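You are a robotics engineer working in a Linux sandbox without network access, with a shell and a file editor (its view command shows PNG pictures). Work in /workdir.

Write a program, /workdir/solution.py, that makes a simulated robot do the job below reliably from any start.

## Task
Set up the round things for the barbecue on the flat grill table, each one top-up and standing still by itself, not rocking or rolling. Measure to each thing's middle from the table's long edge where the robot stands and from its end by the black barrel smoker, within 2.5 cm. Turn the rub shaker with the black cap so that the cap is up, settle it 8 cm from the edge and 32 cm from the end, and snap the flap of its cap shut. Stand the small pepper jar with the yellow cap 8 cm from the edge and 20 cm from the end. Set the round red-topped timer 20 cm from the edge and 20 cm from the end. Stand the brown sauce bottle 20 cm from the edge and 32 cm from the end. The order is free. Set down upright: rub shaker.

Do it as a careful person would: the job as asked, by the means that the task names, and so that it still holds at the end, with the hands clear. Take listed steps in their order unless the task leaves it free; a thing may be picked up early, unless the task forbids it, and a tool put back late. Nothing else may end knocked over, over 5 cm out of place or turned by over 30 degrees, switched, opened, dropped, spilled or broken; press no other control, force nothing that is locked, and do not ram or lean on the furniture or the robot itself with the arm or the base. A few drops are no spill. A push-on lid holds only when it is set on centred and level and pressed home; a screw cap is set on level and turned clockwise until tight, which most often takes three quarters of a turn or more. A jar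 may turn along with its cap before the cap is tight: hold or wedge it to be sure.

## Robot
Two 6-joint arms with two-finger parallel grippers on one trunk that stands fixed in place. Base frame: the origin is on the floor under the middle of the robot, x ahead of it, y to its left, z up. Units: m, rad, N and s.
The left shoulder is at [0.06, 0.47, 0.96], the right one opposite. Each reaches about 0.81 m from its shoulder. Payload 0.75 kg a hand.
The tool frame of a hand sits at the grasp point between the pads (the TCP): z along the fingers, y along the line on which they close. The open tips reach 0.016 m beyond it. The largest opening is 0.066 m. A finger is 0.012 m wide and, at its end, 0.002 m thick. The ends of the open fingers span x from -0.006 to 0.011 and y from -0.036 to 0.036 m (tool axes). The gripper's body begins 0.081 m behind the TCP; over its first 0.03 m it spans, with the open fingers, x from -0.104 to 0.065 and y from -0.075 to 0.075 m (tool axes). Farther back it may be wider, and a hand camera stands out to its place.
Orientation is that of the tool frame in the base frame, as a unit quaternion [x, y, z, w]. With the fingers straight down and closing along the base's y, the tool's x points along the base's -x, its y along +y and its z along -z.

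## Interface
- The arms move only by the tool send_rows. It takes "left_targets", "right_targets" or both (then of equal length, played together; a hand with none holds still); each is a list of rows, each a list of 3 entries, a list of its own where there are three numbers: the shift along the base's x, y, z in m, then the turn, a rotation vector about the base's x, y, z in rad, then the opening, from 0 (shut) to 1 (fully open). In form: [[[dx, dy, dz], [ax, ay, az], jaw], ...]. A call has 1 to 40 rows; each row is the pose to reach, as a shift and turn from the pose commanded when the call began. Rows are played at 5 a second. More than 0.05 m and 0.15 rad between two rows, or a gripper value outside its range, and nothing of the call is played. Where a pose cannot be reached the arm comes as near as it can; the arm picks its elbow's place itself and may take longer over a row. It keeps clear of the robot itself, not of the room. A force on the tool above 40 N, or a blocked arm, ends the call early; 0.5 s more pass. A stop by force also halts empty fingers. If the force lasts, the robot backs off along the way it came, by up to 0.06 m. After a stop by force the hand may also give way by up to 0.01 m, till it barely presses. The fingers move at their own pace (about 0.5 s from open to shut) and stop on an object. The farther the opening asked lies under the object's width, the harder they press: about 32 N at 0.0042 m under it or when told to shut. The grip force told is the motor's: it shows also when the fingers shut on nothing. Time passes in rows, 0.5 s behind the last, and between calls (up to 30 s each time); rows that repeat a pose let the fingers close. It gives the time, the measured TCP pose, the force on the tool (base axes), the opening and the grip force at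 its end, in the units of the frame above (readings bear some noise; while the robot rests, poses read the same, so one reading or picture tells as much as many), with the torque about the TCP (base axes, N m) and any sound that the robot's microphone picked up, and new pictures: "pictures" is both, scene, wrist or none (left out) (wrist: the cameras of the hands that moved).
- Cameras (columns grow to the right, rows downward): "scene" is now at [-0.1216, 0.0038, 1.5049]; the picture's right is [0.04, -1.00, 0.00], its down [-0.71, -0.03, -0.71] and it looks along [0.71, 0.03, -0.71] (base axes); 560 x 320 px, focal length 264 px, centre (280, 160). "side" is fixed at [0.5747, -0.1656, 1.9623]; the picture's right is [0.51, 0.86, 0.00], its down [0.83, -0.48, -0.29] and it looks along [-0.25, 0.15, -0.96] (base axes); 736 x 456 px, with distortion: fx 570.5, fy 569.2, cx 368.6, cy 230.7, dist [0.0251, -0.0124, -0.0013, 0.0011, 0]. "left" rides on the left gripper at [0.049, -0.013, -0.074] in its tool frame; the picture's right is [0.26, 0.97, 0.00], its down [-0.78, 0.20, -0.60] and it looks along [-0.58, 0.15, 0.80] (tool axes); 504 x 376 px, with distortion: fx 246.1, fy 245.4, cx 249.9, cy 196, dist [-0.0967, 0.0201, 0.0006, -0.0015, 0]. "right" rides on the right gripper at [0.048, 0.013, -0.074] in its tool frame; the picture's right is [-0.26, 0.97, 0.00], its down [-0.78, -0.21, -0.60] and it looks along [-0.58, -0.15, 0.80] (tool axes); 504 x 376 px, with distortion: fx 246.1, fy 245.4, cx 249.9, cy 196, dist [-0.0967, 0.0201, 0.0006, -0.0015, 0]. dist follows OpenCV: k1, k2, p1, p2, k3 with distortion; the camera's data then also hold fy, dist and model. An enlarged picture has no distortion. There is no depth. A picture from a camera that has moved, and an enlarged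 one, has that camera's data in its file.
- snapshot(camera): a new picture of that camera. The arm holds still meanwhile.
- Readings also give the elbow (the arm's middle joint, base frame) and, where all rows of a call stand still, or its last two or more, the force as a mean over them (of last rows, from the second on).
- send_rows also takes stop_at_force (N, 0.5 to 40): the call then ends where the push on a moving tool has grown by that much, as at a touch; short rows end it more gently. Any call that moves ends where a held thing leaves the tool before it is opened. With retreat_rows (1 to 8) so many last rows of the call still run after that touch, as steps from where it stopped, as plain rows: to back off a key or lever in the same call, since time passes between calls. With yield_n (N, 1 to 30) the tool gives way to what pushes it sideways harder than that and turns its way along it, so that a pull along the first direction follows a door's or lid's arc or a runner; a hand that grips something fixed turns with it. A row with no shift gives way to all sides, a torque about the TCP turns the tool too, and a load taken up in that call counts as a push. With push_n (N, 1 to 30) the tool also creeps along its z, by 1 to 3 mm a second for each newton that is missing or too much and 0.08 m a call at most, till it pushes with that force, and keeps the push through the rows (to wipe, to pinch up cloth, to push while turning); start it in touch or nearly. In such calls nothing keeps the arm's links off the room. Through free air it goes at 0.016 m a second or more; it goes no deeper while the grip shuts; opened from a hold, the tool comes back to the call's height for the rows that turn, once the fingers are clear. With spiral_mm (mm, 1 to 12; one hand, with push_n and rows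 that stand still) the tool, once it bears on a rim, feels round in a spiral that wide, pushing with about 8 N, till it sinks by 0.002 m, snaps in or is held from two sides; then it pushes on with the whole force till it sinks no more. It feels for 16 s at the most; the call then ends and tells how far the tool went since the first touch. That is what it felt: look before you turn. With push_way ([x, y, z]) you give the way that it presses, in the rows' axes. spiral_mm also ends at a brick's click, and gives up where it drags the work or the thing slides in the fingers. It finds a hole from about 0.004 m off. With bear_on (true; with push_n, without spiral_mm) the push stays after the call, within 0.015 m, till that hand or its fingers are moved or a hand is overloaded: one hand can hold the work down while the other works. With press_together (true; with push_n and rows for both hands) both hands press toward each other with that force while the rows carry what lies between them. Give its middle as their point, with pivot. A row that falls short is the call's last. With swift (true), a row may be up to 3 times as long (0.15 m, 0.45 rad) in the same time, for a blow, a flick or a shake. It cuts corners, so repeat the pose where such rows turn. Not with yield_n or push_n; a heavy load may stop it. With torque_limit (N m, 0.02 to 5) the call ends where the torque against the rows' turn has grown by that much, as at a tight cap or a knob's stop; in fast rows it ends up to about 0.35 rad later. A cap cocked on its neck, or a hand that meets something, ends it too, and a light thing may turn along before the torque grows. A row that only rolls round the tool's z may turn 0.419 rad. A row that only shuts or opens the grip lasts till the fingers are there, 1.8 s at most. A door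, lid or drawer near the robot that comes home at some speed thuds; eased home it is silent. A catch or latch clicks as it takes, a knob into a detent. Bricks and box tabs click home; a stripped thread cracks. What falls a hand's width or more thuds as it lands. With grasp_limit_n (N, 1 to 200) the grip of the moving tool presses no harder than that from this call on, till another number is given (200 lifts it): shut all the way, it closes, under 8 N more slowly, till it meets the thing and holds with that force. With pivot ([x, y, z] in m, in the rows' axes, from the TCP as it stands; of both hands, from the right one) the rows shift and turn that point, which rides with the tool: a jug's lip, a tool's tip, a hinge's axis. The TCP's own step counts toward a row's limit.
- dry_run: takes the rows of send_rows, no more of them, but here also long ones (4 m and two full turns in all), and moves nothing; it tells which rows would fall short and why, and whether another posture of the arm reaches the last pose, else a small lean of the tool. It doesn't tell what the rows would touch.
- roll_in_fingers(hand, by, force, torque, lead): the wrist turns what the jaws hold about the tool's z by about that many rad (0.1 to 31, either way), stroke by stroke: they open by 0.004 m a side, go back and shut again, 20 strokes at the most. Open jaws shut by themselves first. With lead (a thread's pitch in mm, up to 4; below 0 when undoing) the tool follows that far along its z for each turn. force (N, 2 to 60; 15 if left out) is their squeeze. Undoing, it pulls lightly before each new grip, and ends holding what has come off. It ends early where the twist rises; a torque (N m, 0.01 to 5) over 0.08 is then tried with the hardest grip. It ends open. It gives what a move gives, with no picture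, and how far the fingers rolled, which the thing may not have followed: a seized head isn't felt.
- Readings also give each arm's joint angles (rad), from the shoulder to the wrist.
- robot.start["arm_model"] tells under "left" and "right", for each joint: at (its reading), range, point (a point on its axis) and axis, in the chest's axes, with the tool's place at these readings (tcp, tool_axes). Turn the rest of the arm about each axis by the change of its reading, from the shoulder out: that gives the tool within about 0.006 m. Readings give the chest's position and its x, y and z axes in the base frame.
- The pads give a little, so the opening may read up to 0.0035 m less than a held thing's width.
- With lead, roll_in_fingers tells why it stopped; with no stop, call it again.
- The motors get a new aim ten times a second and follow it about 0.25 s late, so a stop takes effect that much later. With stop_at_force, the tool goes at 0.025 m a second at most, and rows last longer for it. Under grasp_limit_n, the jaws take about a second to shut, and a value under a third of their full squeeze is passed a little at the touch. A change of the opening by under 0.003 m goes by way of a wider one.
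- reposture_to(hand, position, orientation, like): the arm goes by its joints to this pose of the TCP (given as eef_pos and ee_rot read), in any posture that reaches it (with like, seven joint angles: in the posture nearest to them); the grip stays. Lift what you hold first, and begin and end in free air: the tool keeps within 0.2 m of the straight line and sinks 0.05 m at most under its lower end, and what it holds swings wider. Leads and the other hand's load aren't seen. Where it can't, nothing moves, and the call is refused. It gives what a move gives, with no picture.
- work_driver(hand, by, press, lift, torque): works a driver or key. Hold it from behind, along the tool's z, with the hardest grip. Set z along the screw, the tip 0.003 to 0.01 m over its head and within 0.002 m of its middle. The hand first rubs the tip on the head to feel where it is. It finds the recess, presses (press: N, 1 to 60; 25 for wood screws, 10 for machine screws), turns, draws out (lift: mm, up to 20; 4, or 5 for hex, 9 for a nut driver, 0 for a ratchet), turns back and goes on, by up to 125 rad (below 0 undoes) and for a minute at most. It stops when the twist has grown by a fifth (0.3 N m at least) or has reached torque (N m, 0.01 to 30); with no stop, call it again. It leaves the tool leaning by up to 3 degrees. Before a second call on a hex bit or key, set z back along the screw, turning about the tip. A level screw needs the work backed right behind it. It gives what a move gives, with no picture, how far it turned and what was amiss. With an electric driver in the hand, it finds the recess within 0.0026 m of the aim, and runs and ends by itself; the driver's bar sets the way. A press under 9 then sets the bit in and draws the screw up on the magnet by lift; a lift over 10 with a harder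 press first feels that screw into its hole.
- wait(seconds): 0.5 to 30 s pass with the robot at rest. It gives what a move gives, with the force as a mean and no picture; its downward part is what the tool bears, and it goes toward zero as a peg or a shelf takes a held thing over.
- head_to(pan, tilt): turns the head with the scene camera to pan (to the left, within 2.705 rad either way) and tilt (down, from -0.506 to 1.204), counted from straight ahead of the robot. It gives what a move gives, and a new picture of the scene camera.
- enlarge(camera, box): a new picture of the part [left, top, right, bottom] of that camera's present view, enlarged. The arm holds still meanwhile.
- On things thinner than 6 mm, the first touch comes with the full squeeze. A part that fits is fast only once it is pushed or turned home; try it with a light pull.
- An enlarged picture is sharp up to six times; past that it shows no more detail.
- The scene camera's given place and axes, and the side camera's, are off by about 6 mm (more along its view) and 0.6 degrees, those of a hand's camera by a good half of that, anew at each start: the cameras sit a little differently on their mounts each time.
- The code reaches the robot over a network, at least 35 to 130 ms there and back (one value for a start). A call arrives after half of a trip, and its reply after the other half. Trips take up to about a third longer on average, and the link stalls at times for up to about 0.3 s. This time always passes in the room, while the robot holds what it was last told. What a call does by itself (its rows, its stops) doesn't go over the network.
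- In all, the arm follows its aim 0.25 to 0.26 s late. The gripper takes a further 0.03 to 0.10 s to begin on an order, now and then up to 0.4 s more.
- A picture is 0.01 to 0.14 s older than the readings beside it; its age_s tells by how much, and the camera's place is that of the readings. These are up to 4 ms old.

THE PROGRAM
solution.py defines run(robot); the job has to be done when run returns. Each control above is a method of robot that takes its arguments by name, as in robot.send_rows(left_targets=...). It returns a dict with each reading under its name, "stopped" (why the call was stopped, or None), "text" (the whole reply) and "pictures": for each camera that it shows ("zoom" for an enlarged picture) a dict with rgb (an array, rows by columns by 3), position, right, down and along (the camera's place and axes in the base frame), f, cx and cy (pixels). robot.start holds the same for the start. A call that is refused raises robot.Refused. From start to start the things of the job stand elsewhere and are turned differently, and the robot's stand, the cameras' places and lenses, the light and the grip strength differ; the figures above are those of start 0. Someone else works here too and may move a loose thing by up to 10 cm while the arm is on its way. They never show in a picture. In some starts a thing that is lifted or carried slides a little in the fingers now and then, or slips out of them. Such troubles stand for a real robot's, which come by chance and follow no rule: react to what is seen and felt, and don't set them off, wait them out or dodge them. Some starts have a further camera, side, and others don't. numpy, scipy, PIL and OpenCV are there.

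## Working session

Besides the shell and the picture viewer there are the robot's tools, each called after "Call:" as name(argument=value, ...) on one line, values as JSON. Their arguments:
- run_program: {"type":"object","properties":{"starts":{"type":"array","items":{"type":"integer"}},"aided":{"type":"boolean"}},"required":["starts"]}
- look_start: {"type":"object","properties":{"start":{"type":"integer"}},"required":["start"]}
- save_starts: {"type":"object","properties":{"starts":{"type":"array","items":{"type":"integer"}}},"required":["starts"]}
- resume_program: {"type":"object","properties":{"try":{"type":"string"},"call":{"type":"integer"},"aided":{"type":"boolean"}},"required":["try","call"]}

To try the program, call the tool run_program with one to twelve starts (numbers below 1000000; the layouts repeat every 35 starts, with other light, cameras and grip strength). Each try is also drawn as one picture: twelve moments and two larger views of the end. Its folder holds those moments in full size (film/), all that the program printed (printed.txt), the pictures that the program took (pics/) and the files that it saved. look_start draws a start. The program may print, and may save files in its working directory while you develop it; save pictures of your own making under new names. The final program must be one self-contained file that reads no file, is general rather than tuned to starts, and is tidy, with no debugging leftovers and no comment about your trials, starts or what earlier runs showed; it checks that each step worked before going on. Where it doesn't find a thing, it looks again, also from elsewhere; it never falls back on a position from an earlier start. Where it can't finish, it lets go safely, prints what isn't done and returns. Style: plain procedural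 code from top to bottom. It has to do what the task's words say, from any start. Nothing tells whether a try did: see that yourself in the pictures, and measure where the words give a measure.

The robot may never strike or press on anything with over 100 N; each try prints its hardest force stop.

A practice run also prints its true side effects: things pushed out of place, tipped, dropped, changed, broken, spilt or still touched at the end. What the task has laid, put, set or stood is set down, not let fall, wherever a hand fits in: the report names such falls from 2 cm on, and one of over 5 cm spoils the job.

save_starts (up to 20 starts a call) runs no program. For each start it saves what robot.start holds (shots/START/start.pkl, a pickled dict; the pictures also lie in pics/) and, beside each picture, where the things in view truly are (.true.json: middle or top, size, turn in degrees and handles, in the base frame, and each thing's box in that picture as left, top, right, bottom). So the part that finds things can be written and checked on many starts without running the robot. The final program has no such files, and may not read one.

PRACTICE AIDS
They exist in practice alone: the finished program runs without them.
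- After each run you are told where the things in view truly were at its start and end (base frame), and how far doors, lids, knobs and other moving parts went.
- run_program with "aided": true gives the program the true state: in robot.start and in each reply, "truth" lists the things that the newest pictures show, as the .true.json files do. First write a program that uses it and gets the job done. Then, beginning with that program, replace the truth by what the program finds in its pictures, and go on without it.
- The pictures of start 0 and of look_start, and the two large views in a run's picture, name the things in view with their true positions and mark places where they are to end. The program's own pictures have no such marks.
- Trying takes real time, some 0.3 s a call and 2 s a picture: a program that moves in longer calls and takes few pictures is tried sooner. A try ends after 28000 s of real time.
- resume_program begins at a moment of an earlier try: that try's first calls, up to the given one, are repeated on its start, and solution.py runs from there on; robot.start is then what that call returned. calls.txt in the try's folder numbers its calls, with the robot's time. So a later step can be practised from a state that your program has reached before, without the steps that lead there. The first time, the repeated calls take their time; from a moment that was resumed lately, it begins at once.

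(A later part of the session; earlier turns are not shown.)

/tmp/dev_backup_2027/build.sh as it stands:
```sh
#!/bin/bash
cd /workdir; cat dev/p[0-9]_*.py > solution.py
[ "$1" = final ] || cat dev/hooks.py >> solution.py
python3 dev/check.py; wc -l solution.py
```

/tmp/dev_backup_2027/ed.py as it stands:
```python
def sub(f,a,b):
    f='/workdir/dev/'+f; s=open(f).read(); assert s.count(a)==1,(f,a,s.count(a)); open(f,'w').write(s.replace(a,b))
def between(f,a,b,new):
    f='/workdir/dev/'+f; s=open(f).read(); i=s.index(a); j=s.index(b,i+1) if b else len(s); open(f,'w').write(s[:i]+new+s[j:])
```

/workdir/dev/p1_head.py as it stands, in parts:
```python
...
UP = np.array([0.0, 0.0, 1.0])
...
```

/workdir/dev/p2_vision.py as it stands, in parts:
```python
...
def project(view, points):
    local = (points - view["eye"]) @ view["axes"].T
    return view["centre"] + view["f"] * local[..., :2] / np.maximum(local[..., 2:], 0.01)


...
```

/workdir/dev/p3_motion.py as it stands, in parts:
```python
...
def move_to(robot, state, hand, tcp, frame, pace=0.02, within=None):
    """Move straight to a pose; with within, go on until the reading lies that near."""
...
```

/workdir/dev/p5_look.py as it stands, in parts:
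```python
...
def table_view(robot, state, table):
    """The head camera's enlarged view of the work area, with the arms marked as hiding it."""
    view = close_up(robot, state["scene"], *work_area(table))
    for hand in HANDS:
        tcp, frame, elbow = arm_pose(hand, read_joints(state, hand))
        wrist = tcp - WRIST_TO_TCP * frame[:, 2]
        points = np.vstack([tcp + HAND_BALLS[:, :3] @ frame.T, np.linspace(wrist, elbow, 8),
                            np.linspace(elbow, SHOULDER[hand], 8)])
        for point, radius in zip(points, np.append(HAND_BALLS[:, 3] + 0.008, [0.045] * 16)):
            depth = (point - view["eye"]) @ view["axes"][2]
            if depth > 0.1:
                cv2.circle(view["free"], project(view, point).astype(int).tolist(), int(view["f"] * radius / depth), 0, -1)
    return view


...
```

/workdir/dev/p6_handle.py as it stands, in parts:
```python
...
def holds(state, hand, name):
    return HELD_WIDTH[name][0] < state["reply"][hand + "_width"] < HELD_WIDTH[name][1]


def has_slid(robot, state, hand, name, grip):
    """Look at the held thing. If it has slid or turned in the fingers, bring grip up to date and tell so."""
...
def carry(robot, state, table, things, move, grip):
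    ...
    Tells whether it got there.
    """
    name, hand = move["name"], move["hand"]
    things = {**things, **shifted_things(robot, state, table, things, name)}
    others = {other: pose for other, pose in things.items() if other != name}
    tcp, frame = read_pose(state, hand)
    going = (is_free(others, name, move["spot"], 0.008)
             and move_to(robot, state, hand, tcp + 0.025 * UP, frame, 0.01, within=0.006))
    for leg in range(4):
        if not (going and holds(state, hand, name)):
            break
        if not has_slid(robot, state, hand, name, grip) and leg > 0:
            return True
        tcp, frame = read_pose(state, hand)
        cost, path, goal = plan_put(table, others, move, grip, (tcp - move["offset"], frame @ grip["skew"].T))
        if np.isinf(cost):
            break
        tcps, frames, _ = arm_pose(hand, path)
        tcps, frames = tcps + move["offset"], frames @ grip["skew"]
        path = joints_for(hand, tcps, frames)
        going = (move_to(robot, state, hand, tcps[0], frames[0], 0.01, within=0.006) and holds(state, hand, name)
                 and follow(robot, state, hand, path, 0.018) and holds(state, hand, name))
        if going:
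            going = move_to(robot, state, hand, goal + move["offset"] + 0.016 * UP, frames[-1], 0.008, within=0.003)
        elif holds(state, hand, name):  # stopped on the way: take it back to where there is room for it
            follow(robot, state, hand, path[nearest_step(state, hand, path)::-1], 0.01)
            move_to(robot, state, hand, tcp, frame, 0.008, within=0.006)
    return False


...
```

```bash
cd /workdir/dev; cat p2_vision.py; cat hooks.py; cat sum.sh lg.sh
```

```text
# ---------------------------------------------------------------- pictures

def colour_maps(rgb):
    """How well each pixel fits each of COLOURS, from 0 to 1."""
    hue, sat, val = cv2.split(cv2.cvtColor(cv2.GaussianBlur(rgb, (0, 0), 0.8), cv2.COLOR_RGB2HSV))
    glare = ramp(val, 0.85, 0.97)  # overexposure turns yellow to lemon and cream to white
    val = val / np.clip(np.median(val) / 0.45, 0.6, 1.3)

    def tone(middle, full, none):
        return ramp(np.abs((hue - middle + 180) % 360 - 180), none, full)

    tan = tone(36, 16, 28) * ramp(sat, 0.06, 0.14) * ramp(val, 0.2, 0.35)
    cream = tone(43, 17, 30) * ramp(sat, 0.04, 0.12) * ramp(val, 0.5, 0.68)
    green = tone(160, 25, 45) * ramp(sat, 0.15, 0.3) * ramp(val, 0.1, 0.2)
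    maps = {
        "red": tone(357, 12, 22) * ramp(sat, 0.3, 0.45) * ramp(val, 0.3, 0.55),
        "yellow": tone(48 + 5 * glare, 8, 14) * ramp(sat + 0.13 * glare, 0.33, 0.5) * ramp(val, 0.2, 0.35),
        "brown": tone(6, 15, 27) * ramp(sat, 0.17, 0.33) * ramp(val, 0.8, 0.58),
        "cream": np.maximum(cream, 0.6 * glare) * ramp(sat, 0.62, 0.5),
        "black": ramp(val, 0.4, 0.24) * ramp(sat * val, 0.11, 0.06),
        "tan": tan,
        "label": cv2.morphologyEx(np.maximum(tan, green), cv2.MORPH_CLOSE, np.ones((7, 7), np.uint8)),
        "pale": ramp(sat, 0.35, 0.2) * ramp(val, 0.25, 0.5),
        "grey": ramp(sat * val, 0.2, 0.12),
        "any": np.ones_like(val),
    }
    return np.dstack([maps[colour] for colour in COLOURS])


def balanced(view):
    """The view with the colour cast taken out, judged by the grey table below, and with its colour maps."""
    rgb = view["rgb"]
    v, u = np.mgrid[0:rgb.shape[0]:4, 0:rgb.shape[1]:4]
    rays = unit(np.dstack([u - view["centre"][0], v - view["centre"][1], 0 * u + view["f"]]) @ view["axes"])
    some = rgb[v, u]
    grey = (rays[..., 2] < -0.45) & (np.ptp(some, axis=2) < 0.3 * some.max(2)) & (np.abs(some.max(2) - 0.55) < 0.3)
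    if grey.mean() > 0.03:
        rgb = rgb / np.median(some[grey] / some[grey].mean(1, keepdims=True), axis=0)
    return dict(view, rgb=rgb, colours=colour_maps(rgb))


def make_view(picture):
    """A picture without distortion, with its colour maps and its camera."""
    centre = np.array([picture["cx"], picture["cy"]]) - 0.5
    rgb = np.asarray(picture["rgb"], np.float32) / 255
    if picture.get("dist") is not None:
        lens = np.array([[picture["f"], 0, centre[0]], [0, picture["fy"], centre[1]], [0, 0, 1]])
        ideal = lens.copy()
        ideal[1, 1] = picture["f"]
        rgb = cv2.undistort(rgb, lens, np.array(picture["dist"], float), None, ideal)
    return balanced({"rgb": rgb, "free": np.ones(rgb.shape[:2], np.uint8), "f": picture["f"], "centre": centre,
                     "eye": np.array(picture["position"], float),
                     "axes": np.array([picture["right"], picture["down"], picture["along"]], float)})


def project(view, points):
    local = (points - view["eye"]) @ view["axes"].T
    return view["centre"] + view["f"] * local[..., :2] / np.maximum(local[..., 2:], 0.01)


def lookup(view, pixels):
    """Row and column of the pixels, and whether the picture shows the room there."""
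    rows, columns = view["free"].shape
    u, v = np.rint(pixels[..., 0]).astype(int), np.rint(pixels[..., 1]).astype(int)
    inside = (u > 0) & (u < columns - 1) & (v > 0) & (v < rows - 1)
    u, v = np.clip(u, 0, columns - 1), np.clip(v, 0, rows - 1)
    return v, u, inside & (view["free"][v, u] > 0)


def sample(image, pixels):
    pixels = pixels.astype(np.float32)
    return cv2.remap(image, pixels[..., 0], pixels[..., 1], cv2.INTER_LINEAR,
                     borderMode=cv2.BORDER_REPLICATE)


def bands_of(name):
    """Heights and radii of the profile, and each band's colour, length and outward normal."""
    z, r = np.array([row[:2] for row in PROFILES[name]], float).T
    colour = np.array([COLOURS.index(row[2]) for row in PROFILES[name][:-1]])
    length = np.hypot(np.diff(z), np.diff(r))
    return z, r, colour, length, np.diff(z) / length, -np.diff(r) / length


def likeness(view, name, feet, axes):
    """How well the picture's colours fit the thing at each of these poses, from 0 to 1."""
    z, r, colour, length, radial, axial = bands_of(name)
    feet, axes = feet[:, None], axes[:, None]
    to_eye = view["eye"] - feet
    front = unit(to_eye - dot(to_eye, axes) * axes)
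    side = np.cross(axes, front)
    log_score, total = np.zeros(len(feet)), np.zeros(len(feet))
    for c in set(colour) - {COLOURS.index("any")}:
        spots = [(k, t, angle) for k in np.flatnonzero((colour == c) & (length > 0.004))
                 for t in ((0.1, 0.37, 0.63, 0.9) if length[k] > 0.04 else (0.25, 0.75))
                 for angle in ((-0.95, 0, 0.95) if radial[k] > 0.6 else (-2.3, -0.8, 0.8, 2.3))]
        k, t, angle = np.array(spots).T
        k = k.astype(int)
        level = feet + (z[k] + t * (z[k + 1] - z[k]))[:, None] * axes
        radius = (r[k] + t * (r[k + 1] - r[k]))[:, None]
        outward = np.cos(angle)[:, None] * front + np.sin(angle)[:, None] * side
        points = level + radius * outward
        normals = radial[k, None] * outward + axial[k, None] * axes
        facing = np.maximum(dot(normals, unit(view["eye"] - points))[..., 0] - 0.1, 0) * length[k] ** 0.5
        v, u, shown = lookup(view, project(view, points))
        seen = (facing * shown).sum(1)
        fit = (view["colours"][v, u, c] * facing * shown).sum(1) / (seen + 1e-9)
        key = COLOURS[c] == KEY_COLOUR[name]
        if key or COLOURS[c] in ("cream", "black"):
            beside = level + (radius.max() + 0.006) * np.sign(angle)[:, None] * side
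            beyond = feet + (HEIGHT[name] + 0.008) * axes - 0.9 * radius.max() * front
            v, u, shown = lookup(view, project(view, np.hstack([beside[:, angle != 0], beyond])))
            around = (view["colours"][v, u, c] * shown).sum(1) / (shown.sum(1) + 1e-9)
            fit *= 1 - (0.9 if key else 0.4) * around
        share = np.minimum(seen / (facing.sum(1) + 1e-9) / 0.6, 1)
        fit = fit * share + (1 - share) * (0.1 if key else 0.4)
        weight = (2 if key else 1) * np.minimum(facing.sum(1) / 0.05, 1)
        log_score += weight * np.log(fit + 0.02 if key else 0.88 * fit + 0.12)
        total += weight
    return np.exp(log_score / np.maximum(total, 1e-9))


def outline(name, foot, axis, eye):
    """The thing's visible edges: points, tangents, ways across, colours before and behind."""
    z, r, colour, length, radial, axial = bands_of(name)
    height = (eye - foot) @ axis
    front = unit(eye - foot - height * axis)
    side, distance = np.cross(axis, front), (eye - foot) @ front
    limit = (radial * r[:-1] - axial * (height - z[:-1])) / (radial * distance + 1e-12)
    nothing, edges = COLOURS.index("any"), []

    def ways(k, angle):
        outward = np.cos(angle) * front + np.sin(angle) * side
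        return outward, radial[k] * axis - axial[k] * outward, radial[k] * outward + axial[k] * axis

    for k in np.flatnonzero((np.abs(limit) < 0.95) & (length > 0.003)):
        for angle in np.arccos(limit[k]) * np.array([1, -1]):
            outward, along, normal = ways(k, angle)
            for t in np.arange(0.002, length[k], 0.003):
                edges.append((foot + z[k] * axis + r[k] * outward + t * along, along, normal,
                              colour[k], nothing))
    for j in range(1, len(z) - 1):
        convex = radial[j - 1] * axial[j] > radial[j] * axial[j - 1]
        for angle in np.arange(-np.pi, np.pi, 0.003 / r[j]):
            below, above = np.cos(angle) > limit[j - 1:j + 1]
            if below and above and colour[j - 1] != colour[j] and nothing not in colour[j - 1:j + 1]:
                k, sign, behind = j - 1, 1, colour[j]
            elif below != above and convex and not (below and j > 2 and axial[j - 1] < 0 and np.cos(angle) < 0):
                k, sign, behind = j - below, 1 if below else -1, nothing
            else:
                continue
            outward, along, normal = ways(k, angle)
            edges.append((foot + z[j] * axis + r[j] * outward, np.cross(axis, outward),
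                          sign * along + 0.3 * normal * (behind == nothing), colour[k], behind))
    return [np.array(column) for column in zip(*edges)]


def edge_evidence(view, edges, pivot, reach):
    """Search across each edge: the offsets tried, the evidence at each, and how the edges move."""
    points, tangents, across, before, behind = edges
    pixels = project(view, points)
    normals = unit(project(view, points + 1e-4 * tangents) - pixels) @ [[0, -1], [1, 0]]
    normals *= np.sign(dot(normals, project(view, points + 1e-4 * across) - pixels))
    offsets = np.arange(-2 * reach - 5, 2 * reach + 6) / 2
    lines = pixels[:, None] + offsets[:, None] * normals[:, None]
    rgb = sample(cv2.GaussianBlur(view["rgb"], (0, 0), 0.7), lines)
    step = np.linalg.norm(rgb[:, 7:-3] - rgb[:, 3:-7], axis=2)
    v, u, shown = lookup(view, lines)
    change = view["colours"][v, u, before[:, None]] - view["colours"][v, u, behind[:, None]]
    evidence = step / (step + 0.15) * (0.3 + 0.7 * np.clip(change[:, :-10] - change[:, 10:], -0.3, 1))
    evidence *= shown[:, :-10] & shown[:, 10:]
    depth = (points - view["eye"]) @ view["axes"][2]
    slope = np.hstack([normals * view["f"], -dot(normals, pixels - view["centre"])])
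    shift = slope / depth[:, None] @ view["axes"]
    return offsets[5:-5], evidence, np.hstack([shift, np.cross(points - pivot, shift)]), shown[:, 2 * reach + 5]


def edge_step(offsets, evidence, motion, moved, spread):
    """The small shift and turn that brings the edges onto their evidence, within the given spread."""
    near = evidence * np.exp(-0.5 * (offsets / offsets[-1]) ** 2)
    best = near.argmax(1)
    peak = np.clip(evidence - 0.85 * evidence[np.arange(len(best)), best, None], 0, None)
    peak *= np.abs(offsets - offsets[best, None]) <= 1.5
    found = (peak * offsets).sum(1) / (peak.sum(1) + 1e-9)
    step = np.zeros(6)
    for scale in np.maximum(offsets[-1] * np.array([1, 0.5, 0.3, 0.2, 0.2]), 0.5):
        weight = near.max(1) / (1 + ((found - motion @ step) / scale) ** 2) / scale ** 2
        step = np.linalg.solve(motion.T * weight @ motion + np.diag(spread ** -2.0),
                               motion.T * weight @ found - moved / spread ** 2)
    return step


def refine(view, name, foot, axis, spread):
    """Fit the thing's edges to the picture; gives foot, axis and the mean evidence of the edges."""
    moved, arm = np.zeros(6), 0.7 * HEIGHT[name]
    pixel = np.linalg.norm(foot + arm * axis - view["eye"]) / view["f"]
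    for reach in (0.007, 0.005, 0.003, 0.002, 0.001, 0.001):
        pivot = foot + arm * axis
        offsets, evidence, motion, shown = edge_evidence(
            view, outline(name, foot, axis, view["eye"]), pivot, int(max(reach / pixel, 2)))
        step = edge_step(offsets, evidence, motion, moved, np.array(spread))
        moved += step
        axis = turn(step[3:]) @ axis
        foot = pivot + step[:3] - arm * axis
    return foot, axis, evidence[:, np.abs(offsets) <= 1].max(1).sum() / max(shown.sum(), 0.4 * len(shown))


def best_fit(view, name, feet, axes, spread, tries, apart):
    """Refine the likeliest of these poses and give the best as (score, foot, axis)."""
    scores = np.concatenate([likeness(view, name, feet[i:i + 4000], axes[i:i + 4000])
                             for i in range(0, len(feet), 4000)])
    fits, first = [], scores.max()
    for tried in range(tries):
        i = scores.argmax()
        if scores[i] < 0.5 * first or (tried > 4 and max(fit[0] for fit in fits) > SURE):
            break
        foot, axis, support = refine(view, name, feet[i], axes[i], spread)
        fits.append((np.sqrt(likeness(view, name, foot[None], axis[None])[0] * support), foot, axis))
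        scores[np.linalg.norm(feet - feet[i], axis=1) + 0.03 * np.linalg.norm(axes - axes[i], axis=1) < apart] = 0
    return max(fits, key=lambda fit: fit[0])


def find_on_table(view, name, low, high, lying, others):
    """Search between the corners low and high for the thing, standing or lying, clear of the others
    and not hidden behind them."""
    spacing = 0.008 if lying else 0.004
    grid = np.mgrid[low[0]:high[0]:spacing, low[1]:high[1]:spacing].reshape(2, -1).T
    ways = heading(np.arange(0, 2 * np.pi, np.pi / 16)) if lying else UP[None]
    axes = np.tile(ways, (len(grid), 1))
    middles = np.c_[grid, np.full(len(grid), TABLE_Z + (RADIUS[name] + 0.004 if lying else HEIGHT[name] / 2))]
    feet = np.repeat(middles, len(ways), axis=0) - HEIGHT[name] / 2 * axes
    patch = int(1.6 * RADIUS[name] * view["f"]) + 1
    for level, colour in TELLTALES[name]:
        v, u, shown = lookup(view, project(view, feet + level * axes))
        likely = shown & (cv2.blur(view["colours"][..., COLOURS.index(colour)], (patch, patch))[v, u] > 0.2)
        feet, axes = feet[likely], axes[likely]
    for other, pose in others.items():
        core = feet[:, None] + np.linspace(0.1, 0.9, 4)[:, None] * HEIGHT[name] * axes[:, None]
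        sights = core[:, :, None] + np.arange(0, 0.25, 0.04)[:, None] * unit(view["eye"] - core)[:, :, None]
        gaps = gap_to_thing(other, pose, sights)
        clear = (gaps[..., 0].min(1) > 0.6 * RADIUS[name]) & ((gaps.min(2) > 0).sum(1) > 1)
        feet, axes = feet[clear], axes[clear]
    if len(feet) == 0:
        return 0.0, None, None
    spread = [0.02, 0.02, 0.002, 0.02, 0.02, 0.2] if lying else [0.02, 0.02, 0.0001, 0.003, 0.003, 0.003]
    return best_fit(view, name, feet, axes, spread, 24 if lying else 6, 0.035 if lying else 0.016)


def find_near(view, name, foot, axis, reach):
    """Search a hand camera's picture around the expected pose; a lying thing keeps its height."""
    steps, free = np.linspace(-reach, reach, 13 if reach < 0.03 else 17), standing((foot, axis))
    heights = np.linspace(-0.01, 0.01, 5) if free else [0]
    feet = foot + np.stack(np.meshgrid(steps, steps, heights), axis=-1).reshape(-1, 3)
    spread = [0.02, 0.02, 0.02, 0.05, 0.05, 0.05] if free else [0.02, 0.02, 0.00005, 0.0005, 0.0005, 0.05]
    return best_fit(view, name, feet, np.tile(axis, (len(feet), 1)), spread, 5, 0.01 if free else 0.007)


def skin_pattern(view, points):
    """The changes of colour along and around grids of points on a thing's side, and where they are seen."""
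    pixels = project(view, points)
    level = sample(np.log(cv2.GaussianBlur(view["rgb"], (0, 0), 3.5) + 0.05), pixels.reshape(len(points), -1, 2))
    level, shown = level.reshape(points.shape), lookup(view, pixels)[2]
    changes = np.concatenate([level[:, 1:, 1:] - level[:, :-1, 1:], level[:, 1:, 1:] - level[:, 1:, :-1]], axis=3)
    return np.clip(changes, -0.3, 0.3), shown[:, 1:, 1:] & shown[:, :-1, 1:] & shown[:, 1:, :-1]


def track_held(before, after, name, foot, axis):
    """Follow a held thing by its print from one view to another, both given in the tool frame.

    Between the pads it can only turn about the tool's y and slide. Gives its new foot and axis.
    """
    levels, angles = np.arange(0.002, HEIGHT[name], 0.003), np.linspace(-0.8, 0.8, 11)[:, None]
    front = unit(before["eye"] - foot - dot(before["eye"] - foot, axis) * axis)
    radii = np.interp(levels, *bands_of(name)[:2])[:, None, None]
    skin = foot + levels[:, None, None] * axis + radii * (np.cos(angles) * front + np.sin(angles) * np.cross(axis, front))
    skin = skin[lookup(before, project(before, skin))[2].any(1)]
    pattern, seen = skin_pattern(before, skin[None])

    def best_of(slips):
        turns = turn(slips[:, :1] * [0, 1, 0])
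        shifts = slips[:, 1:] @ [axis, np.cross(axis, [0, 1, 0])]
        found, shown = skin_pattern(after, (skin + shifts[:, None, None]) @ np.swapaxes(turns, 1, 2)[:, None])
        both = (seen & shown)[..., None]
        a, b = (unit((changes * both).reshape(len(slips), -1)) for changes in (pattern, found))
        scores = (a * b).sum(1) * (both.sum((1, 2, 3)) / (seen.sum() + 1)) ** 0.3 - np.abs(slips) @ [0.1, 1, 3]
        i = scores.argmax()
        return scores[i], turns[i] @ (foot + shifts[i]), turns[i] @ axis

    stayed = best_of(np.mgrid[-0.04:0.04:3j, -0.002:0.002:3j, -0.002:0.002:3j].reshape(3, -1).T)
    if stayed[0] > 0.7:
        return foot, axis
    slips = np.mgrid[-0.8:0.8:41j, -0.04:0.04:41j, -0.012:0.012:9j].reshape(3, -1).T
    moved = max((best_of(part) for part in np.array_split(slips, 10)), key=lambda fit: fit[0])
    _, foot, axis = moved if moved[0] > max(stayed[0] + 0.1, 0.3) else stayed
    foot, axis, _ = refine(after, name, foot, axis, [0.01, 0.002, 0.01, 0.03, 0.1, 0.03])
    return foot * [1, 0, 1], unit(axis * [1, 0, 1])


def finger_edges():
    """The edges of both open fingers in the tool frame, in the form that outline gives."""
    edges = []
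    for mirror in (np.array([1, 1, 1]), np.array([1, -1, 1])):
        corners = FINGER * mirror
        for a, b in zip(corners, corners[1:]):
            for t in np.linspace(0.12, 0.88, 10):
                edges.append((a + t * (b - a), unit(b - a), unit((a + b) / 2 - corners.mean(0)),
                              COLOURS.index("black"), COLOURS.index("any")))
    return [np.array(column) for column in zip(*edges)]


def fit_mount(view):
    """Correct a hand camera's place and axes, given in the tool frame, by where it sees the fingers."""
    view, edges, moved = dict(view), finger_edges(), np.zeros(6)
    for reach in (20, 14, 8, 4, 2, 2):
        offsets, evidence, motion, _ = edge_evidence(view, edges, view["eye"], reach)
        step = edge_step(offsets, evidence, motion, moved, np.array([0.004] * 3 + [0.004] * 3))
        moved += step
        view["eye"], view["axes"] = view["eye"] - step[:3], view["axes"] @ turn(step[3:])
    return view["eye"], view["axes"], evidence[:, np.abs(offsets) <= 1].max(1).mean()


def hide_fingers(view, opening):
    """Mark the fingers in a hand camera's view that is given in the tool frame."""
    for mirror in ([1, 1, 1], [1, -1, 1]):
        a, b, c, d = project(view, (FINGER - [0, FINGER[2, 1] - opening / 2, 0]) * mirror)
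        shape = np.array([b + 5 * (a - b), b, c, c + 5 * (d - c)]).astype(np.int32)
        cv2.fillPoly(view["free"], [shape], 0)
    view["free"] = cv2.erode(view["free"], np.ones((5, 5), np.uint8))


def from_above(view, image, xs, ys, height):
    """The image laid on a plane over the table, rows along x and columns along y, and where it is seen."""
    x, y = np.meshgrid(xs, ys, indexing="ij")
    pixels = project(view, np.dstack([x, y, np.full_like(x, TABLE_Z + height)]))
    return sample(image, pixels), lookup(view, pixels)[2]


def find_rim(view, starts, inward, stretch, slants):
    """Find the table's border as a fall in brightness with the dark seam one rim's width inside.

    Tries lines that lie starts along inward, turned by slants, over the given stretch across it.
    Gives the strength, a point on the border and the direction into the table.
    """
    grey, best = view["rgb"].mean(2), (0.0, None, None)
    width, along = int(round(RIM / 0.001)), np.array([inward[1], inward[0], 0.0])
    depths, spots = np.arange(starts[0] - 0.01, starts[1] + RIM + 0.01, 0.001), np.arange(*stretch, 0.004)
    for slant in slants:
        points = (depths[:, None, None] + slant * (spots - spots.mean())[:, None]) * inward
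        pixels = project(view, points + spots[:, None] * along + TABLE_Z * UP)
        shown = lookup(view, pixels)[2]
        level = np.log(sample(grey, pixels) + 0.03)
        i = np.arange(8, len(depths) - width - 8)
        seam = np.minimum(level[i + width - 6], level[i + width + 6]) - level[i + width]
        fall = level[i + 3] - level[i - 4]
        usable = shown[i] & shown[i + width]
        seam = (np.clip(seam, -0.15, 0.15) * usable).mean(1)
        fall = (np.clip(fall, -0.25, 0.25) * usable).mean(1)
        strength = np.maximum(seam, 0) * np.sqrt(np.maximum(fall, 0))
        if strength.max() > best[0]:
            point = depths[i[strength.argmax()]] * inward + spots.mean() * along + TABLE_Z * UP
            best = (strength.max(), point, unit(inward - slant * along))
    return best




# ---- development hooks
import time as _time, pickle as _pickle
np.set_printoptions(precision=4, suppress=True, linewidth=200)
import builtins as _b
_F=open('log.txt','w')
def print(*a):
    _b.print(*a,file=_F,flush=True)
    if str(a[0]).startswith(('Not done','All four','The ')): _b.print(*a)
_LOG=[]; _T={'calls':0,'views':[], 'truth':{}}
def _mm(v): return (np.asarray(v)*1e3).round(1)
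def _deg(v): return np.degrees(np.asarray(v)).round(1)
def _wrap(name,fn):
    orig=globals()[name]
    def w(*a,**k):
        r=orig(*a,**k); fn(r,*a,**k); return r
    globals()[name]=w
def _draw(view,fits,txt):
    im=(np.clip(view['rgb'],0,1)*255*(.6+.4*view['free'][...,None])).astype(np.uint8)
    for n,f,a in fits:
        if f is None: continue
        for p in project(view,outline(n,f,a,view['eye'])[0]):
            x,y=np.rint(p).astype(int)
            if 0<=x<im.shape[1] and 0<=y<im.shape[0]: im[y,x]=(0,255,255)
    cv2.putText(im,txt,(3,14),0,.5,(255,255,0))
    cv2.imwrite('dbg_%03d_%02d.jpg'%(_T['calls'],len(_T['views'])),im[...,::-1]); _T['views'].append(0)
def _fn(r,view,name,foot,axis,reach,*a,**k):
    print(_T['calls'],'   near',name,'%.2f'%r[0],'vs expected',_mm(r[1]+r[2]*GRIP[name]-foot-axis*GRIP[name]),'axis',r[2].round(3))
    _draw(view,[(name,r[1],r[2])],'%s %.2f'%(name,r[0]))
    _LOG.append(('near',name,{k:((np.clip(v,0,1)*255).astype(np.uint8) if k=='rgb' else v) for k,v in view.items() if k!='colours'},foot,axis,reach,r))
_wrap('find_near',_fn)
def _pk(view): return {k:((np.clip(v,0,1)*255).astype(np.uint8) if k=='rgb' else v) for k,v in view.items() if k!='colours'}
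def _fh(r,before,view,name,foot,axis):
    print(_T['calls'],'   held',name,'turn %.1f'%np.degrees(np.cross(axis,r[1])[1]),'slide %.1f'%_mm(r[0]@r[1]-foot@axis),'aside %.1f'%_mm(np.cross(r[0],r[1])[1]-np.cross(foot,axis)[1]))
    _LOG.append(('held',name,_pk(before),_pk(view),foot,axis,_T['calls'],_T.pop('induced',None),r))
_wrap('track_held',_fh)
_INDUCE=[]
def _ind(grip,robot,state,table,things,move):
    if grip and _INDUCE:
        a,d=_INDUCE.pop(0); h=move['hand']; tcp,R=read_pose(state,h)
        set_jaw(robot,state,h,1.0); move_to(robot,state,h,tcp+d*things[move['name']][1],R@turn(np.array([0,a,0])),.005,within=.002); set_jaw(robot,state,h,0.0,4)
        t2,R2=read_pose(state,h); f=R2.T@(tcp+R@grip['foot']-t2); x=R2.T@R@grip['axis']; _T['induced']=(f,x)
        print('INDUCED turn %.1f'%np.degrees(np.cross(grip['axis'],x)[1]),'slide %.1f'%_mm(f@x-grip['foot']@grip['axis']),'aside %.1f'%_mm(np.cross(f,x)[1]-np.cross(grip['foot'],grip['axis'])[1]))
_wrap('take',_ind)
_wrap('has_slid',lambda r,*a:r and print('SLID'))
def _ft(r,view,name,low,high,lying,*a,**k):
    _T.setdefault('sc',[]).append('%s%s %.2f'%(name,'~'*lying,r[0]))
_wrap('find_on_table',_ft)
def _fs(r,view,*a,**k):
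    if 'sc' not in _T: return
    print(_T['calls'],'  find',*_T.pop('sc',[])); _draw(view,[(n,*p) for n,p in r.items()],'find')
    _LOG.append(('find',{k:((np.clip(v,0,1)*255).astype(np.uint8) if k=='rgb' else v) for k,v in view.items() if k!='colours'},(set(PLACES)-set(a[3]),a[1],a[2]),r,dict(_T['truth'])))
_wrap('find_things',_fs)
def _sv(r,robot,state,table):
    print(_T['calls'],'SURVEY',{n:(_mm((p[0]-place_of(table,n))[:2]).tolist(),standing(p)) for n,p in r.items()})
    cv2.imwrite('clutter_%03d.png'%_T['calls'],np.clip(np.dstack([table['clutter'][h] for h in (.03,.03,.055)])*5000,0,255).astype(np.uint8)[::-1,::-1])
_wrap('survey',_sv)
_wrap('find_table',lambda r,*a,**k:print('TABLE',r))
_wrap('shifted_things',lambda r,*a,**k:r and print('SHIFTED',r))
_wrap('look_at',lambda r,*a,**k:r and print('   merged',r[0],_deg(Rotation.from_matrix(r[1]).as_rotvec())))
def _pl(m,*a,**k):
    az=lambda R:np.degrees(np.arctan2(R[1,2],R[0,2]))
    if m: print('PLAN %s/%s c%.1f sl%.2f az%.0f>%.0f%s'%(m['name'],m['hand'][0],m['cost'],np.arcsin(-m['put'][2,2]),az(m['pick']),az(m['put']),'F' if m['put'][2,0]>0 else ''),m['spot'])
_mt=move_thing
def move_thing(robot,state,table,things,move):
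    _pl(move); return _mt(robot,state,table,things,move)
def _fo(r,robot,state,hand,path,*a,**k):
    p,R,_=arm_pose(hand,path[-1]); p1,R1=read_pose(state,hand); y=state['reply']
    print(_T['calls'],'    mv',hand[0],p1,'err',_mm(p1-p),'lat %.1f'%_mm((p1-p)@R[:,1]),'%.1fdeg'%np.degrees(np.linalg.norm(turn_between(R,R1))),'F',y[hand+'_wrist_force'],'w',y[hand+'_width'],y['stopped'] or '',[l for l in y['text'].split('\n') if 'reach' in l] or '')
_wrap('play_path',_fo)
_wrap('set_jaw',lambda r,robot,state,hand,jaw,*a:print(_T['calls'],'    jaw',jaw,state['reply'][hand+'_width'],read_pose(state,hand)[0],state['reply'][hand+'_finger_force'],state['reply']['stopped'] or '',[l for l in state['reply']['text'].split('\n') if 'sound' in l or 'heard' in l] or ''))
_wrap('take',lambda r,*a:print('TAKE',r and (_mm(r['foot']),_mm(a[-1]['offset']),_deg(Rotation.from_matrix(r['skew']).as_rotvec()))))
_wrap('reconcile',lambda r,state,table,o:print('RECON',_mm(o),table['corner']))
_wrap('carry',lambda r,*a:print('CARRY',r))
_wrap('lower_until_borne',lambda r,robot,state,hand,*a:print('   borne',r))
def _fe(r,view,foot,axis):
    h,g=r; d=unit(foot+HEIGHT['shaker']*axis-view['eye'])
    print('   CAP az %.0f el %.0f holes %.2f dir %.0f hinge %d %.2f'%(_deg(np.arctan2(d[1],d[0])),-_deg(np.arcsin(d[2])),np.linalg.norm(h),_deg(np.arctan2(h[1],h[0])),g.argmax()*5%180,g.max()))
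_wrap('cap_marks',_fe)
_wrap('shut_flap',lambda r,*a:print('FLAP',r))
_wrap('push_flap',lambda r,*a:print('PUSH',r))
class _Proxy:
    def __init__(s,r): s._r=r; s.start=r.start; s.Refused=r.Refused
    def __getattr__(s,n):
        f=getattr(s._r,n)
        def g(*a,**k):
            _T['calls']+=1; y=f(*a,**k)
            if n=='send_rows' and any(w in y['text'] for w in ('click','thud','sound','heard','microphone')): print('      SOUND',[l for l in y['text'].split('\n') if any(w in l for w in ('click','thud','sound','heard','microphone'))])
            for t in y.get('truth') or []:
                key=(tuple(t.get('centre',())),t.get('tilt'),t.get('now'))
                if _T['truth'].get(t['name'],key)!=key and not (t['name'] in ('lid','black sifter cap') or 'now' in t and t['now']==_T['truth'][t['name']][2]): print('      TRUTH',t['name'],key)
                _T['truth'][t['name']]=key
            return y
        return g
_run=run
def run(robot):
    try: _run(_Proxy(robot))
    finally:
        _pickle.dump(_LOG,open('log.pkl','wb')); print('cpu %.0f'%_time.process_time())
#!/bin/bash
# brief log: plans, outcomes, stops, sounds
for r in "$@"; do echo "== $r"; grep -E 'PLAN|SLID|TAKE None|CARRY False|SHIFTED|stopped|blocked|left the|reach|thud|FLAP False|PUSH (None|False)|borne False|Not done|Error|cpu' /workdir/runs/$r/log.txt | sed -E -e 's/ err .*deg//' -e 's/\(the readings.*//' -e 's/stopped in (row [0-9]+).*passed its limit at/STOP \1/' -e 's/np.float64//' -e 's/array//g' -e 's/ +/ /g' | cut -c1-${W:-130}; done
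#!/bin/bash
# lg.sh run from to : log lines between two call numbers
awk -v a=$2 -v b=$3 '{ if ($1 ~ /^[0-9]+$/) c=$1+0; if (c>=a && c<=b) print }' /workdir/runs/$1/log.txt | sed -E -e 's/\(the readings.*//' -e 's/stopped in (row [0-9]+).*passed its limit at/STOP \1/' -e 's/np\.//g' -e 's/array//g' -e 's/barbecue //' -e 's/, None\)//' -e 's/ +/ /g' -e 's/\[ /[/g' | cut -c1-${W:-150}
```

```bash
cd /workdir; ls runs | tail -12; for r in 029_74 029_76 029_78; do d=$(ls -d runs/029*${r#029_}* | head -1); echo == $d; n=$(grep -n -m1 'stopped' $d/log.txt | cut -d: -f1); sed -n "$((n-5)),$((n+14))p" $d/log.txt | sed -E -e 's/\(the readings.*//' -e 's/stopped in (row [0-9]+).*passed its limit at/STOP \1/' -e 's/np\.//g' -e 's/array//g' -e 's/ +/ /g' -e 's/\[ /[/g' | cut -c1-150; done
```

```text
028_start54
028_start83
028_start86
029_start54
029_start73
029_start74
029_start76
029_start77
029_start78
029_start85
029_start89
030_start74
== runs/029_start74
 TRUTH barbecue sauce bottle ((0.642, 0.062, 0.897), 2, None)
124 mv l [0.6366 0.0566 0.9584] err [-1.2 -3.1 -20.6] lat -3.1 1.9deg F [-2.1, 1.7, -11.6] w 0.056 
 TRUTH barbecue sauce bottle ((0.646, 0.066, 0.899), 1, None)
125 mv l [0.6401 0.0603 0.9602] err [2.3 0.6 -18.8] lat 1.9 1.4deg F [23.1, -12.8, -17.3] w 0.056 
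 TRUTH barbecue sauce bottle ((0.644, 0.064, 0.9), 1, None)
126 mv l [0.6384 0.0588 0.9618] err [0.6 -0.9 -17.2] lat -0.3 1.3deg F [4.9, -3.1, -0.8] w 0.056 STOP row 5 40 N 
 TRUTH barbecue sauce bottle ((0.642, 0.066, 0.895), 2, None)
127 mv l [0.6367 0.0603 0.9557] err [-1.1 0.6 -23.3] lat -0.7 2.3deg F [6.0, -2.2, -10.2] w 0.056 
128 held bottle turn 0.0 slide 0.0 aside 0.0
 TRUTH barbecue sauce bottle ((0.642, 0.065, 0.905), 3, None)
129 mv l [0.6383 0.0586 0.9665] err [1.8 -1.4 -13.4] lat 0.6 1.0deg F [5.8, -3.6, -16.7] w 0.056 
 TRUTH barbecue sauce bottle ((0.641, 0.064, 0.905), 2, None)
130 mv l [0.6374 0.0585 0.9663] err [0.9 -1.5 -13.6] lat -0.2 1.0deg F [-1.9, 0.6, -0.8] w 0.056 STOP row 5 40 N 
 TRUTH barbecue sauce bottle ((0.639, 0.065, 0.9), 3, None)
131 mv l [0.6361 0.0588 0.961 ] err [-0.4 -1.2 -18.9] lat -1.0 1.6deg F [22.7, -12.6, -8.6] w 0.056 
 TRUTH barbecue sauce bottle ((0.638, 0.066, 0.901), 4, None)
132 mv l [0.6353 0.0599 0.9623] err [-1.2 -0.1 -17.6] lat -0.9 2.0deg F [11.5, -6.6, -13.6] w 0.056 
 TRUTH barbecue sauce bottle ((0.637, 0.064, 0.9), 3, None)
133 mv l [0.6335 0.0574 0.9618] err [240.8 165.6 -18. ] lat 237.5 39.8deg F [-8.8, 5.0, -1.3] w 0.056 STOP row 4 40 N 
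 TRUTH barbecue sauce bottle ((0.404, -0.107, 0.918), 3, None)
== runs/029_start76
 TRUTH barbecue sauce bottle ((0.662, 0.071, 0.894), 1, None)
152 mv l [0.6598 0.0763 0.9549] err [0. 0. -23.5] lat 1.8 2.0deg F [3.0, 0.4, -12.1] w 0.057 
 TRUTH barbecue sauce bottle ((0.665, 0.07, 0.903), 1, None)
153 mv l [0.6624 0.0766 0.9645] err [2.6 0.3 -13.9] lat 3.2 0.8deg F [16.3, -9.8, -16.8] w 0.057 
 TRUTH barbecue sauce bottle ((0.663, 0.07, 0.9), 1, None)
154 mv l [0.6604 0.0761 0.9608] err [0.6 -0.2 -17.6] lat 1.7 1.4deg F [-2.6, 0.8, -0.7] w 0.057 STOP row 3 40 N 
 TRUTH barbecue sauce bottle ((0.663, 0.071, 0.898), 1, None)
155 mv l [0.6608 0.0768 0.9597] err [1. 0.5 -18.7] lat 2.5 1.8deg F [21.2, -11.5, -12.7] w 0.057 
156 held bottle turn 0.0 slide 0.0 aside 0.0
 TRUTH barbecue sauce bottle ((0.661, 0.071, 0.899), 1, None)
157 mv l [0.6604 0.0759 0.9614] err [-0.4 -0.9 -17.7] lat 0.7 1.0deg F [9.6, -4.6, -17.9] w 0.057 
 TRUTH barbecue sauce bottle ((0.664, 0.071, 0.905), 2, None)
158 mv l [0.6636 0.077 0.9676] err [2.8 0.2 -11.5] lat 3.2 1.2deg F [13.1, -6.7, -21.8] w 0.057 
 TRUTH barbecue sauce bottle ((0.663, 0.072, 0.904), 2, None)
159 mv l [0.6633 0.0774 0.966 ] err [2.5 0.6 -13.1] lat 3.4 1.3deg F [-6.5, 4.3, -0.6] w 0.057 STOP row 3 40 N 
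 TRUTH barbecue sauce bottle ((0.662, 0.07, 0.904), 1, None)
160 mv l [0.6613 0.0756 0.9657] err [0.5 -1.2 -13.4] lat 0.7 0.9deg F [18.5, -9.1, -10.9] w 0.057 
 TRUTH barbecue sauce bottle ((0.649, 0.065, 0.894), 1, None)
161 mv l [0.6481 0.0703 0.9557] err [253.2 176.2 -22.5] lat 257.7 38.6deg F [-18.8, 9.8, 1.0] w 0.057 STOP row 5 40 N 
 TRUTH barbecue sauce bottle ((0.396, -0.109, 0.909), 2, None)
== runs/029_start78
 TRUTH barbecue sauce bottle ((0.742, 0.219, 0.894), 1, None)
95 mv l [0.7368 0.205 0.9578] err [-0.4 -0.1 -22.9] lat 0.1 1.7deg F [1.9, -1.4, -13.0] w 0.0552 
 TRUTH barbecue sauce bottle ((0.745, 0.218, 0.899), 1, None)
96 mv l [0.739 0.2045 0.9631] err [1.8 -0.6 -17.6] lat -0.4 1.7deg F [8.3, -4.6, -19.1] w 0.0552 
 TRUTH barbecue sauce bottle ((0.744, 0.217, 0.9), 0, None)
97 mv l [0.7384 0.2035 0.9632] err [1.2 -1.6 -17.5] lat -1.4 1.4deg F [-6.0, 2.8, -0.8] w 0.0552 STOP row 3 40 N 
 TRUTH barbecue sauce bottle ((0.745, 0.218, 0.9), 1, None)
98 mv l [0.7385 0.2043 0.9635] err [1.3 -0.8 -17.2] lat -0.6 1.1deg F [18.1, -7.3, -10.5] w 0.0552 
99 held bottle turn 0.0 slide 0.0 aside 0.0
 TRUTH barbecue sauce bottle ((0.742, 0.217, 0.9), 1, None)
100 mv l [0.738 0.2029 0.9645] err [-0.2 -0.8 -16.9] lat -0.8 1.5deg F [3.9, -3.3, -15.5] w 0.0552 
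 TRUTH barbecue sauce bottle ((0.743, 0.217, 0.901), 1, None)
101 mv l [0.739 0.2033 0.9647] err [0.8 -0.4 -16.7] lat -0.4 1.5deg F [-0.2, 1.3, -0.7] w 0.0552 STOP row 5 40 N 
 TRUTH barbecue sauce bottle ((0.741, 0.216, 0.898), 1, None)
102 mv l [0.7362 0.2016 0.9624] err [-2. -2.1 -19. ] lat -2.2 1.4deg F [21.9, -12.5, -11.1] w 0.0552 
 TRUTH barbecue sauce bottle ((0.744, 0.217, 0.905), 1, None)
103 mv l [0.7392 0.2032 0.9698] err [1. -0.5 -11.6] lat -0.5 1.0deg F [4.4, -3.3, -13.9] w 0.0552 
 TRUTH barbecue sauce bottle ((0.74, 0.216, 0.897), 2, None)
104 mv l [0.736 0.2014 0.9613] err [277.8 168.4 -19.9] lat 179.3 3.1deg F [-18.1, 8.0, -1.1] w 0.0552 STOP row 4 40 N 
 TRUTH barbecue sauce bottle ((0.473, 0.05, 0.916), 4, None)
```

```bash
cd /workdir/dev; python3 - <<'E'
from ed import *
sub('p6_handle.py','''    for leg in range(4):
        if not (going and holds(state, hand, name)):
            break
        if not has_slid(robot, state, hand, name, grip) and leg > 0:
            return True
''','''    over_spot = False
    for _ in range(5):
        if not (going and holds(state, hand, name)):
            break
        if not has_slid(robot, state, hand, name, grip) and over_spot:
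            return True
''')
sub('p6_handle.py','''        if going:
            going = move_to(robot, state, hand, goal + move["offset"] + 0.016 * UP, frames[-1], 0.008, within=0.003)
        elif holds(state, hand, name):  # stopped on the way: take it back to where there is room for it
''','''        over_spot = going and not has_slid(robot, state, hand, name, grip)
        if over_spot:
            going = move_to(robot, state, hand, goal + move["offset"] + 0.016 * UP, frames[-1], 0.008, within=0.003)
        elif not going and holds(state, hand, name):  # stopped on the way: take it back to where it had room
''')
E
./build.sh final; awk 'length>120{print FILENAME": "FNR": "length}' p[0-9]_*.py; cat check.py; sed -n 1,60p ../runs/029_start77/printed.txt; ./lg.sh 029_start77 0 400 | grep -n -B12 -A12 STOP | head -60
```

```text
1456 solution.py
p2_vision.py: 274: 122
p5_look.py: 70: 123
import ast,builtins,runpy,symtable
src=open('/workdir/solution.py').read(); g=runpy.run_path('/workdir/solution.py')
def walk(t):
    for s in t.get_symbols():
        if t.get_name()!='top' and s.is_global() and s.is_referenced() and s.get_name() not in g and not hasattr(builtins,s.get_name()): print('UNDEFINED',t.get_name(),s.get_name())
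    for c in t.get_children(): walk(c)
walk(symtable.symtable(src,'s','exec'))
tree=ast.parse(src); defs={}
for n in tree.body:
    if isinstance(n,ast.FunctionDef): defs.setdefault(n.name,n)
used={n.id for n in ast.walk(tree) if isinstance(n,ast.Name) and isinstance(n.ctx,ast.Load)}
for k in g:
    if k not in used and not k.startswith('_') and k!='run': print('unused',k)
for n in ast.walk(tree):
    if isinstance(n,ast.Call) and isinstance(n.func,ast.Name) and n.func.id in defs and not any(isinstance(a,ast.Starred) for a in n.args):
        a=defs[n.func.id].args; k=len(n.args)+sum(1 for w in n.keywords if w.arg in [x.arg for x in a.args])
        if not a.vararg and not len(a.args)-len(a.defaults)<=k<=len(a.args): print('ARGS',n.func.id,n.lineno)
All four things stand on their places, flap shut.
32-26 mv r [0.4663 -0.0711 0.854 ] err [2.7 0.6 2.7] lat 0.8 0.4deg F [6.0, 11.1, -8.2] w 0.0607 
33- TRUTH kitchen timer ((0.467, -0.078, 0.845), 0
34-27 held timer turn 0.0 slide 0.0 aside 0.0
35- TRUTH kitchen timer ((0.466, -0.081, 0.84), 0
36-28 mv r [0.4653 -0.0744 0.8493] err [-0.9 -3.5 -2.2] lat -3.5 0.3deg F [6.9, 12.3, -2.3] w 0.0607 
37- TRUTH kitchen timer ((0.397, -0.225, 0.819), 2
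38- TRUTH dial ((0.397, -0.226, 0.85), None, 0.9)
39-29 mv r [0.3945 -0.2187 0.8656] err [-0.4 2.2 14.3] lat 1.7 1.1deg F [8.1, 12.4, -7.1] w 0.0607 
40- TRUTH kitchen timer ((0.403, -0.224, 0.817), 0
41- TRUTH dial ((0.403, -0.224, 0.848), None, -0.0)
42-30 mv r [0.3997 -0.2167 0.8621] err [4.5 4.8 20.1] lat 4.6 2.6deg F [-8.0, -0.5, 26.2] w 0.061 
43-31 mv r [0.3999 -0.2167 0.8539] err [4.7 4.8 11.9] lat 4.9 2.1deg F [-6.2, -6.1, 30.9] w 0.0612 
44:32 mv r [0.3994 -0.2165 0.8537] err [4.2 5. 11.7] lat 5.1 1.9deg F [-1.5, -2.3, 0.2] w 0.0607 STOP row 5 40 N 
45-33 mv r [0.3996 -0.2167 0.8535] err [4.4 4.8 11.5] lat 4.9 1.9deg F [3.0, 7.3, 17.6] w 0.0607 
46-34 held timer turn 2.9 slide -29.3 aside -1.6
47-SLID
48- TRUTH kitchen timer ((0.394, -0.229, 0.828), 1
49-35 mv r [0.3926 -0.2217 0.8649] err [-6.9 -5.3 -16.5] lat -5.7 2.5deg F [-1.0, -2.2, -10.9] w 0.061 
50- TRUTH kitchen timer ((0.404, -0.224, 0.845), 1
51-36 mv r [0.4007 -0.2166 0.8827] err [1.2 -0.2 1.3] lat -0.1 0.4deg F [1.0, 1.2, -10.0] w 0.0607 
52- TRUTH kitchen timer ((0.399, -0.228, 0.845), 2
53-37 mv r [0.3947 -0.2204 0.8816] err [1.4 0.3 0.9] lat 0.4 0.5deg F [9.6, 10.8, -6.7] w 0.0607 
54- TRUTH kitchen timer ((0.397, -0.229, 0.836), 2
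55-38 mv r [0.3929 -0.2208 0.8728] err [-0.7 0.4 1.5] lat 0.3 0.4deg F [2.1, 3.2, 4.6] w 0.0607 
56-39 held timer turn 0.0 slide 0.0 aside 0.0
```

```bash
cd /workdir/dev; python3 - <<'E'
from ed import *
sub('p2_vision.py','''    skin = foot + levels[:, None, None] * axis + radii * (np.cos(angles) * front + np.sin(angles) * np.cross(axis, front))
''','''    outward = np.cos(angles) * front + np.sin(angles) * np.cross(axis, front)
    skin = foot + levels[:, None, None] * axis + radii * outward
''')
sub('p5_look.py','''                cv2.circle(view["free"], project(view, point).astype(int).tolist(), int(view["f"] * radius / depth), 0, -1)
''','''                pixel = project(view, point).astype(int).tolist()
                cv2.circle(view["free"], pixel, int(view["f"] * radius / depth), 0, -1)
''')
E
./build.sh; ls ../runs | sed 's/.*start//' | sort -n | uniq | tr '\n' ' '; echo; ls ../shots | sort -n | tr '\n' ' '
```

```text
1558 solution.py
0 1 2 3 4 5 6 7 8 9 10 11 12 13 14 15 16 17 18 19 20 21 22 23 24 35 36 37 40 44 45 47 49 51 52 53 54 59 73 74 75 76 77 78 83 85 86 89 90 106 119 121 122 
0 1 2 3 4 5 6 7 8 9 10 11 12 13 14 15 16 17 18 19 20 21 22 23 24 38 39 40 41 42 43 46 48 49 50 54 55 56 57 58 59 70 71 72 73 74 75 76 77 78 79 80 81 82 83 84 85 86 87 88 89 90 91 92 93 105 106 107 108 109 110 111 112 113 114 115 116 117 118 119 120 121 122 123 124 
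```

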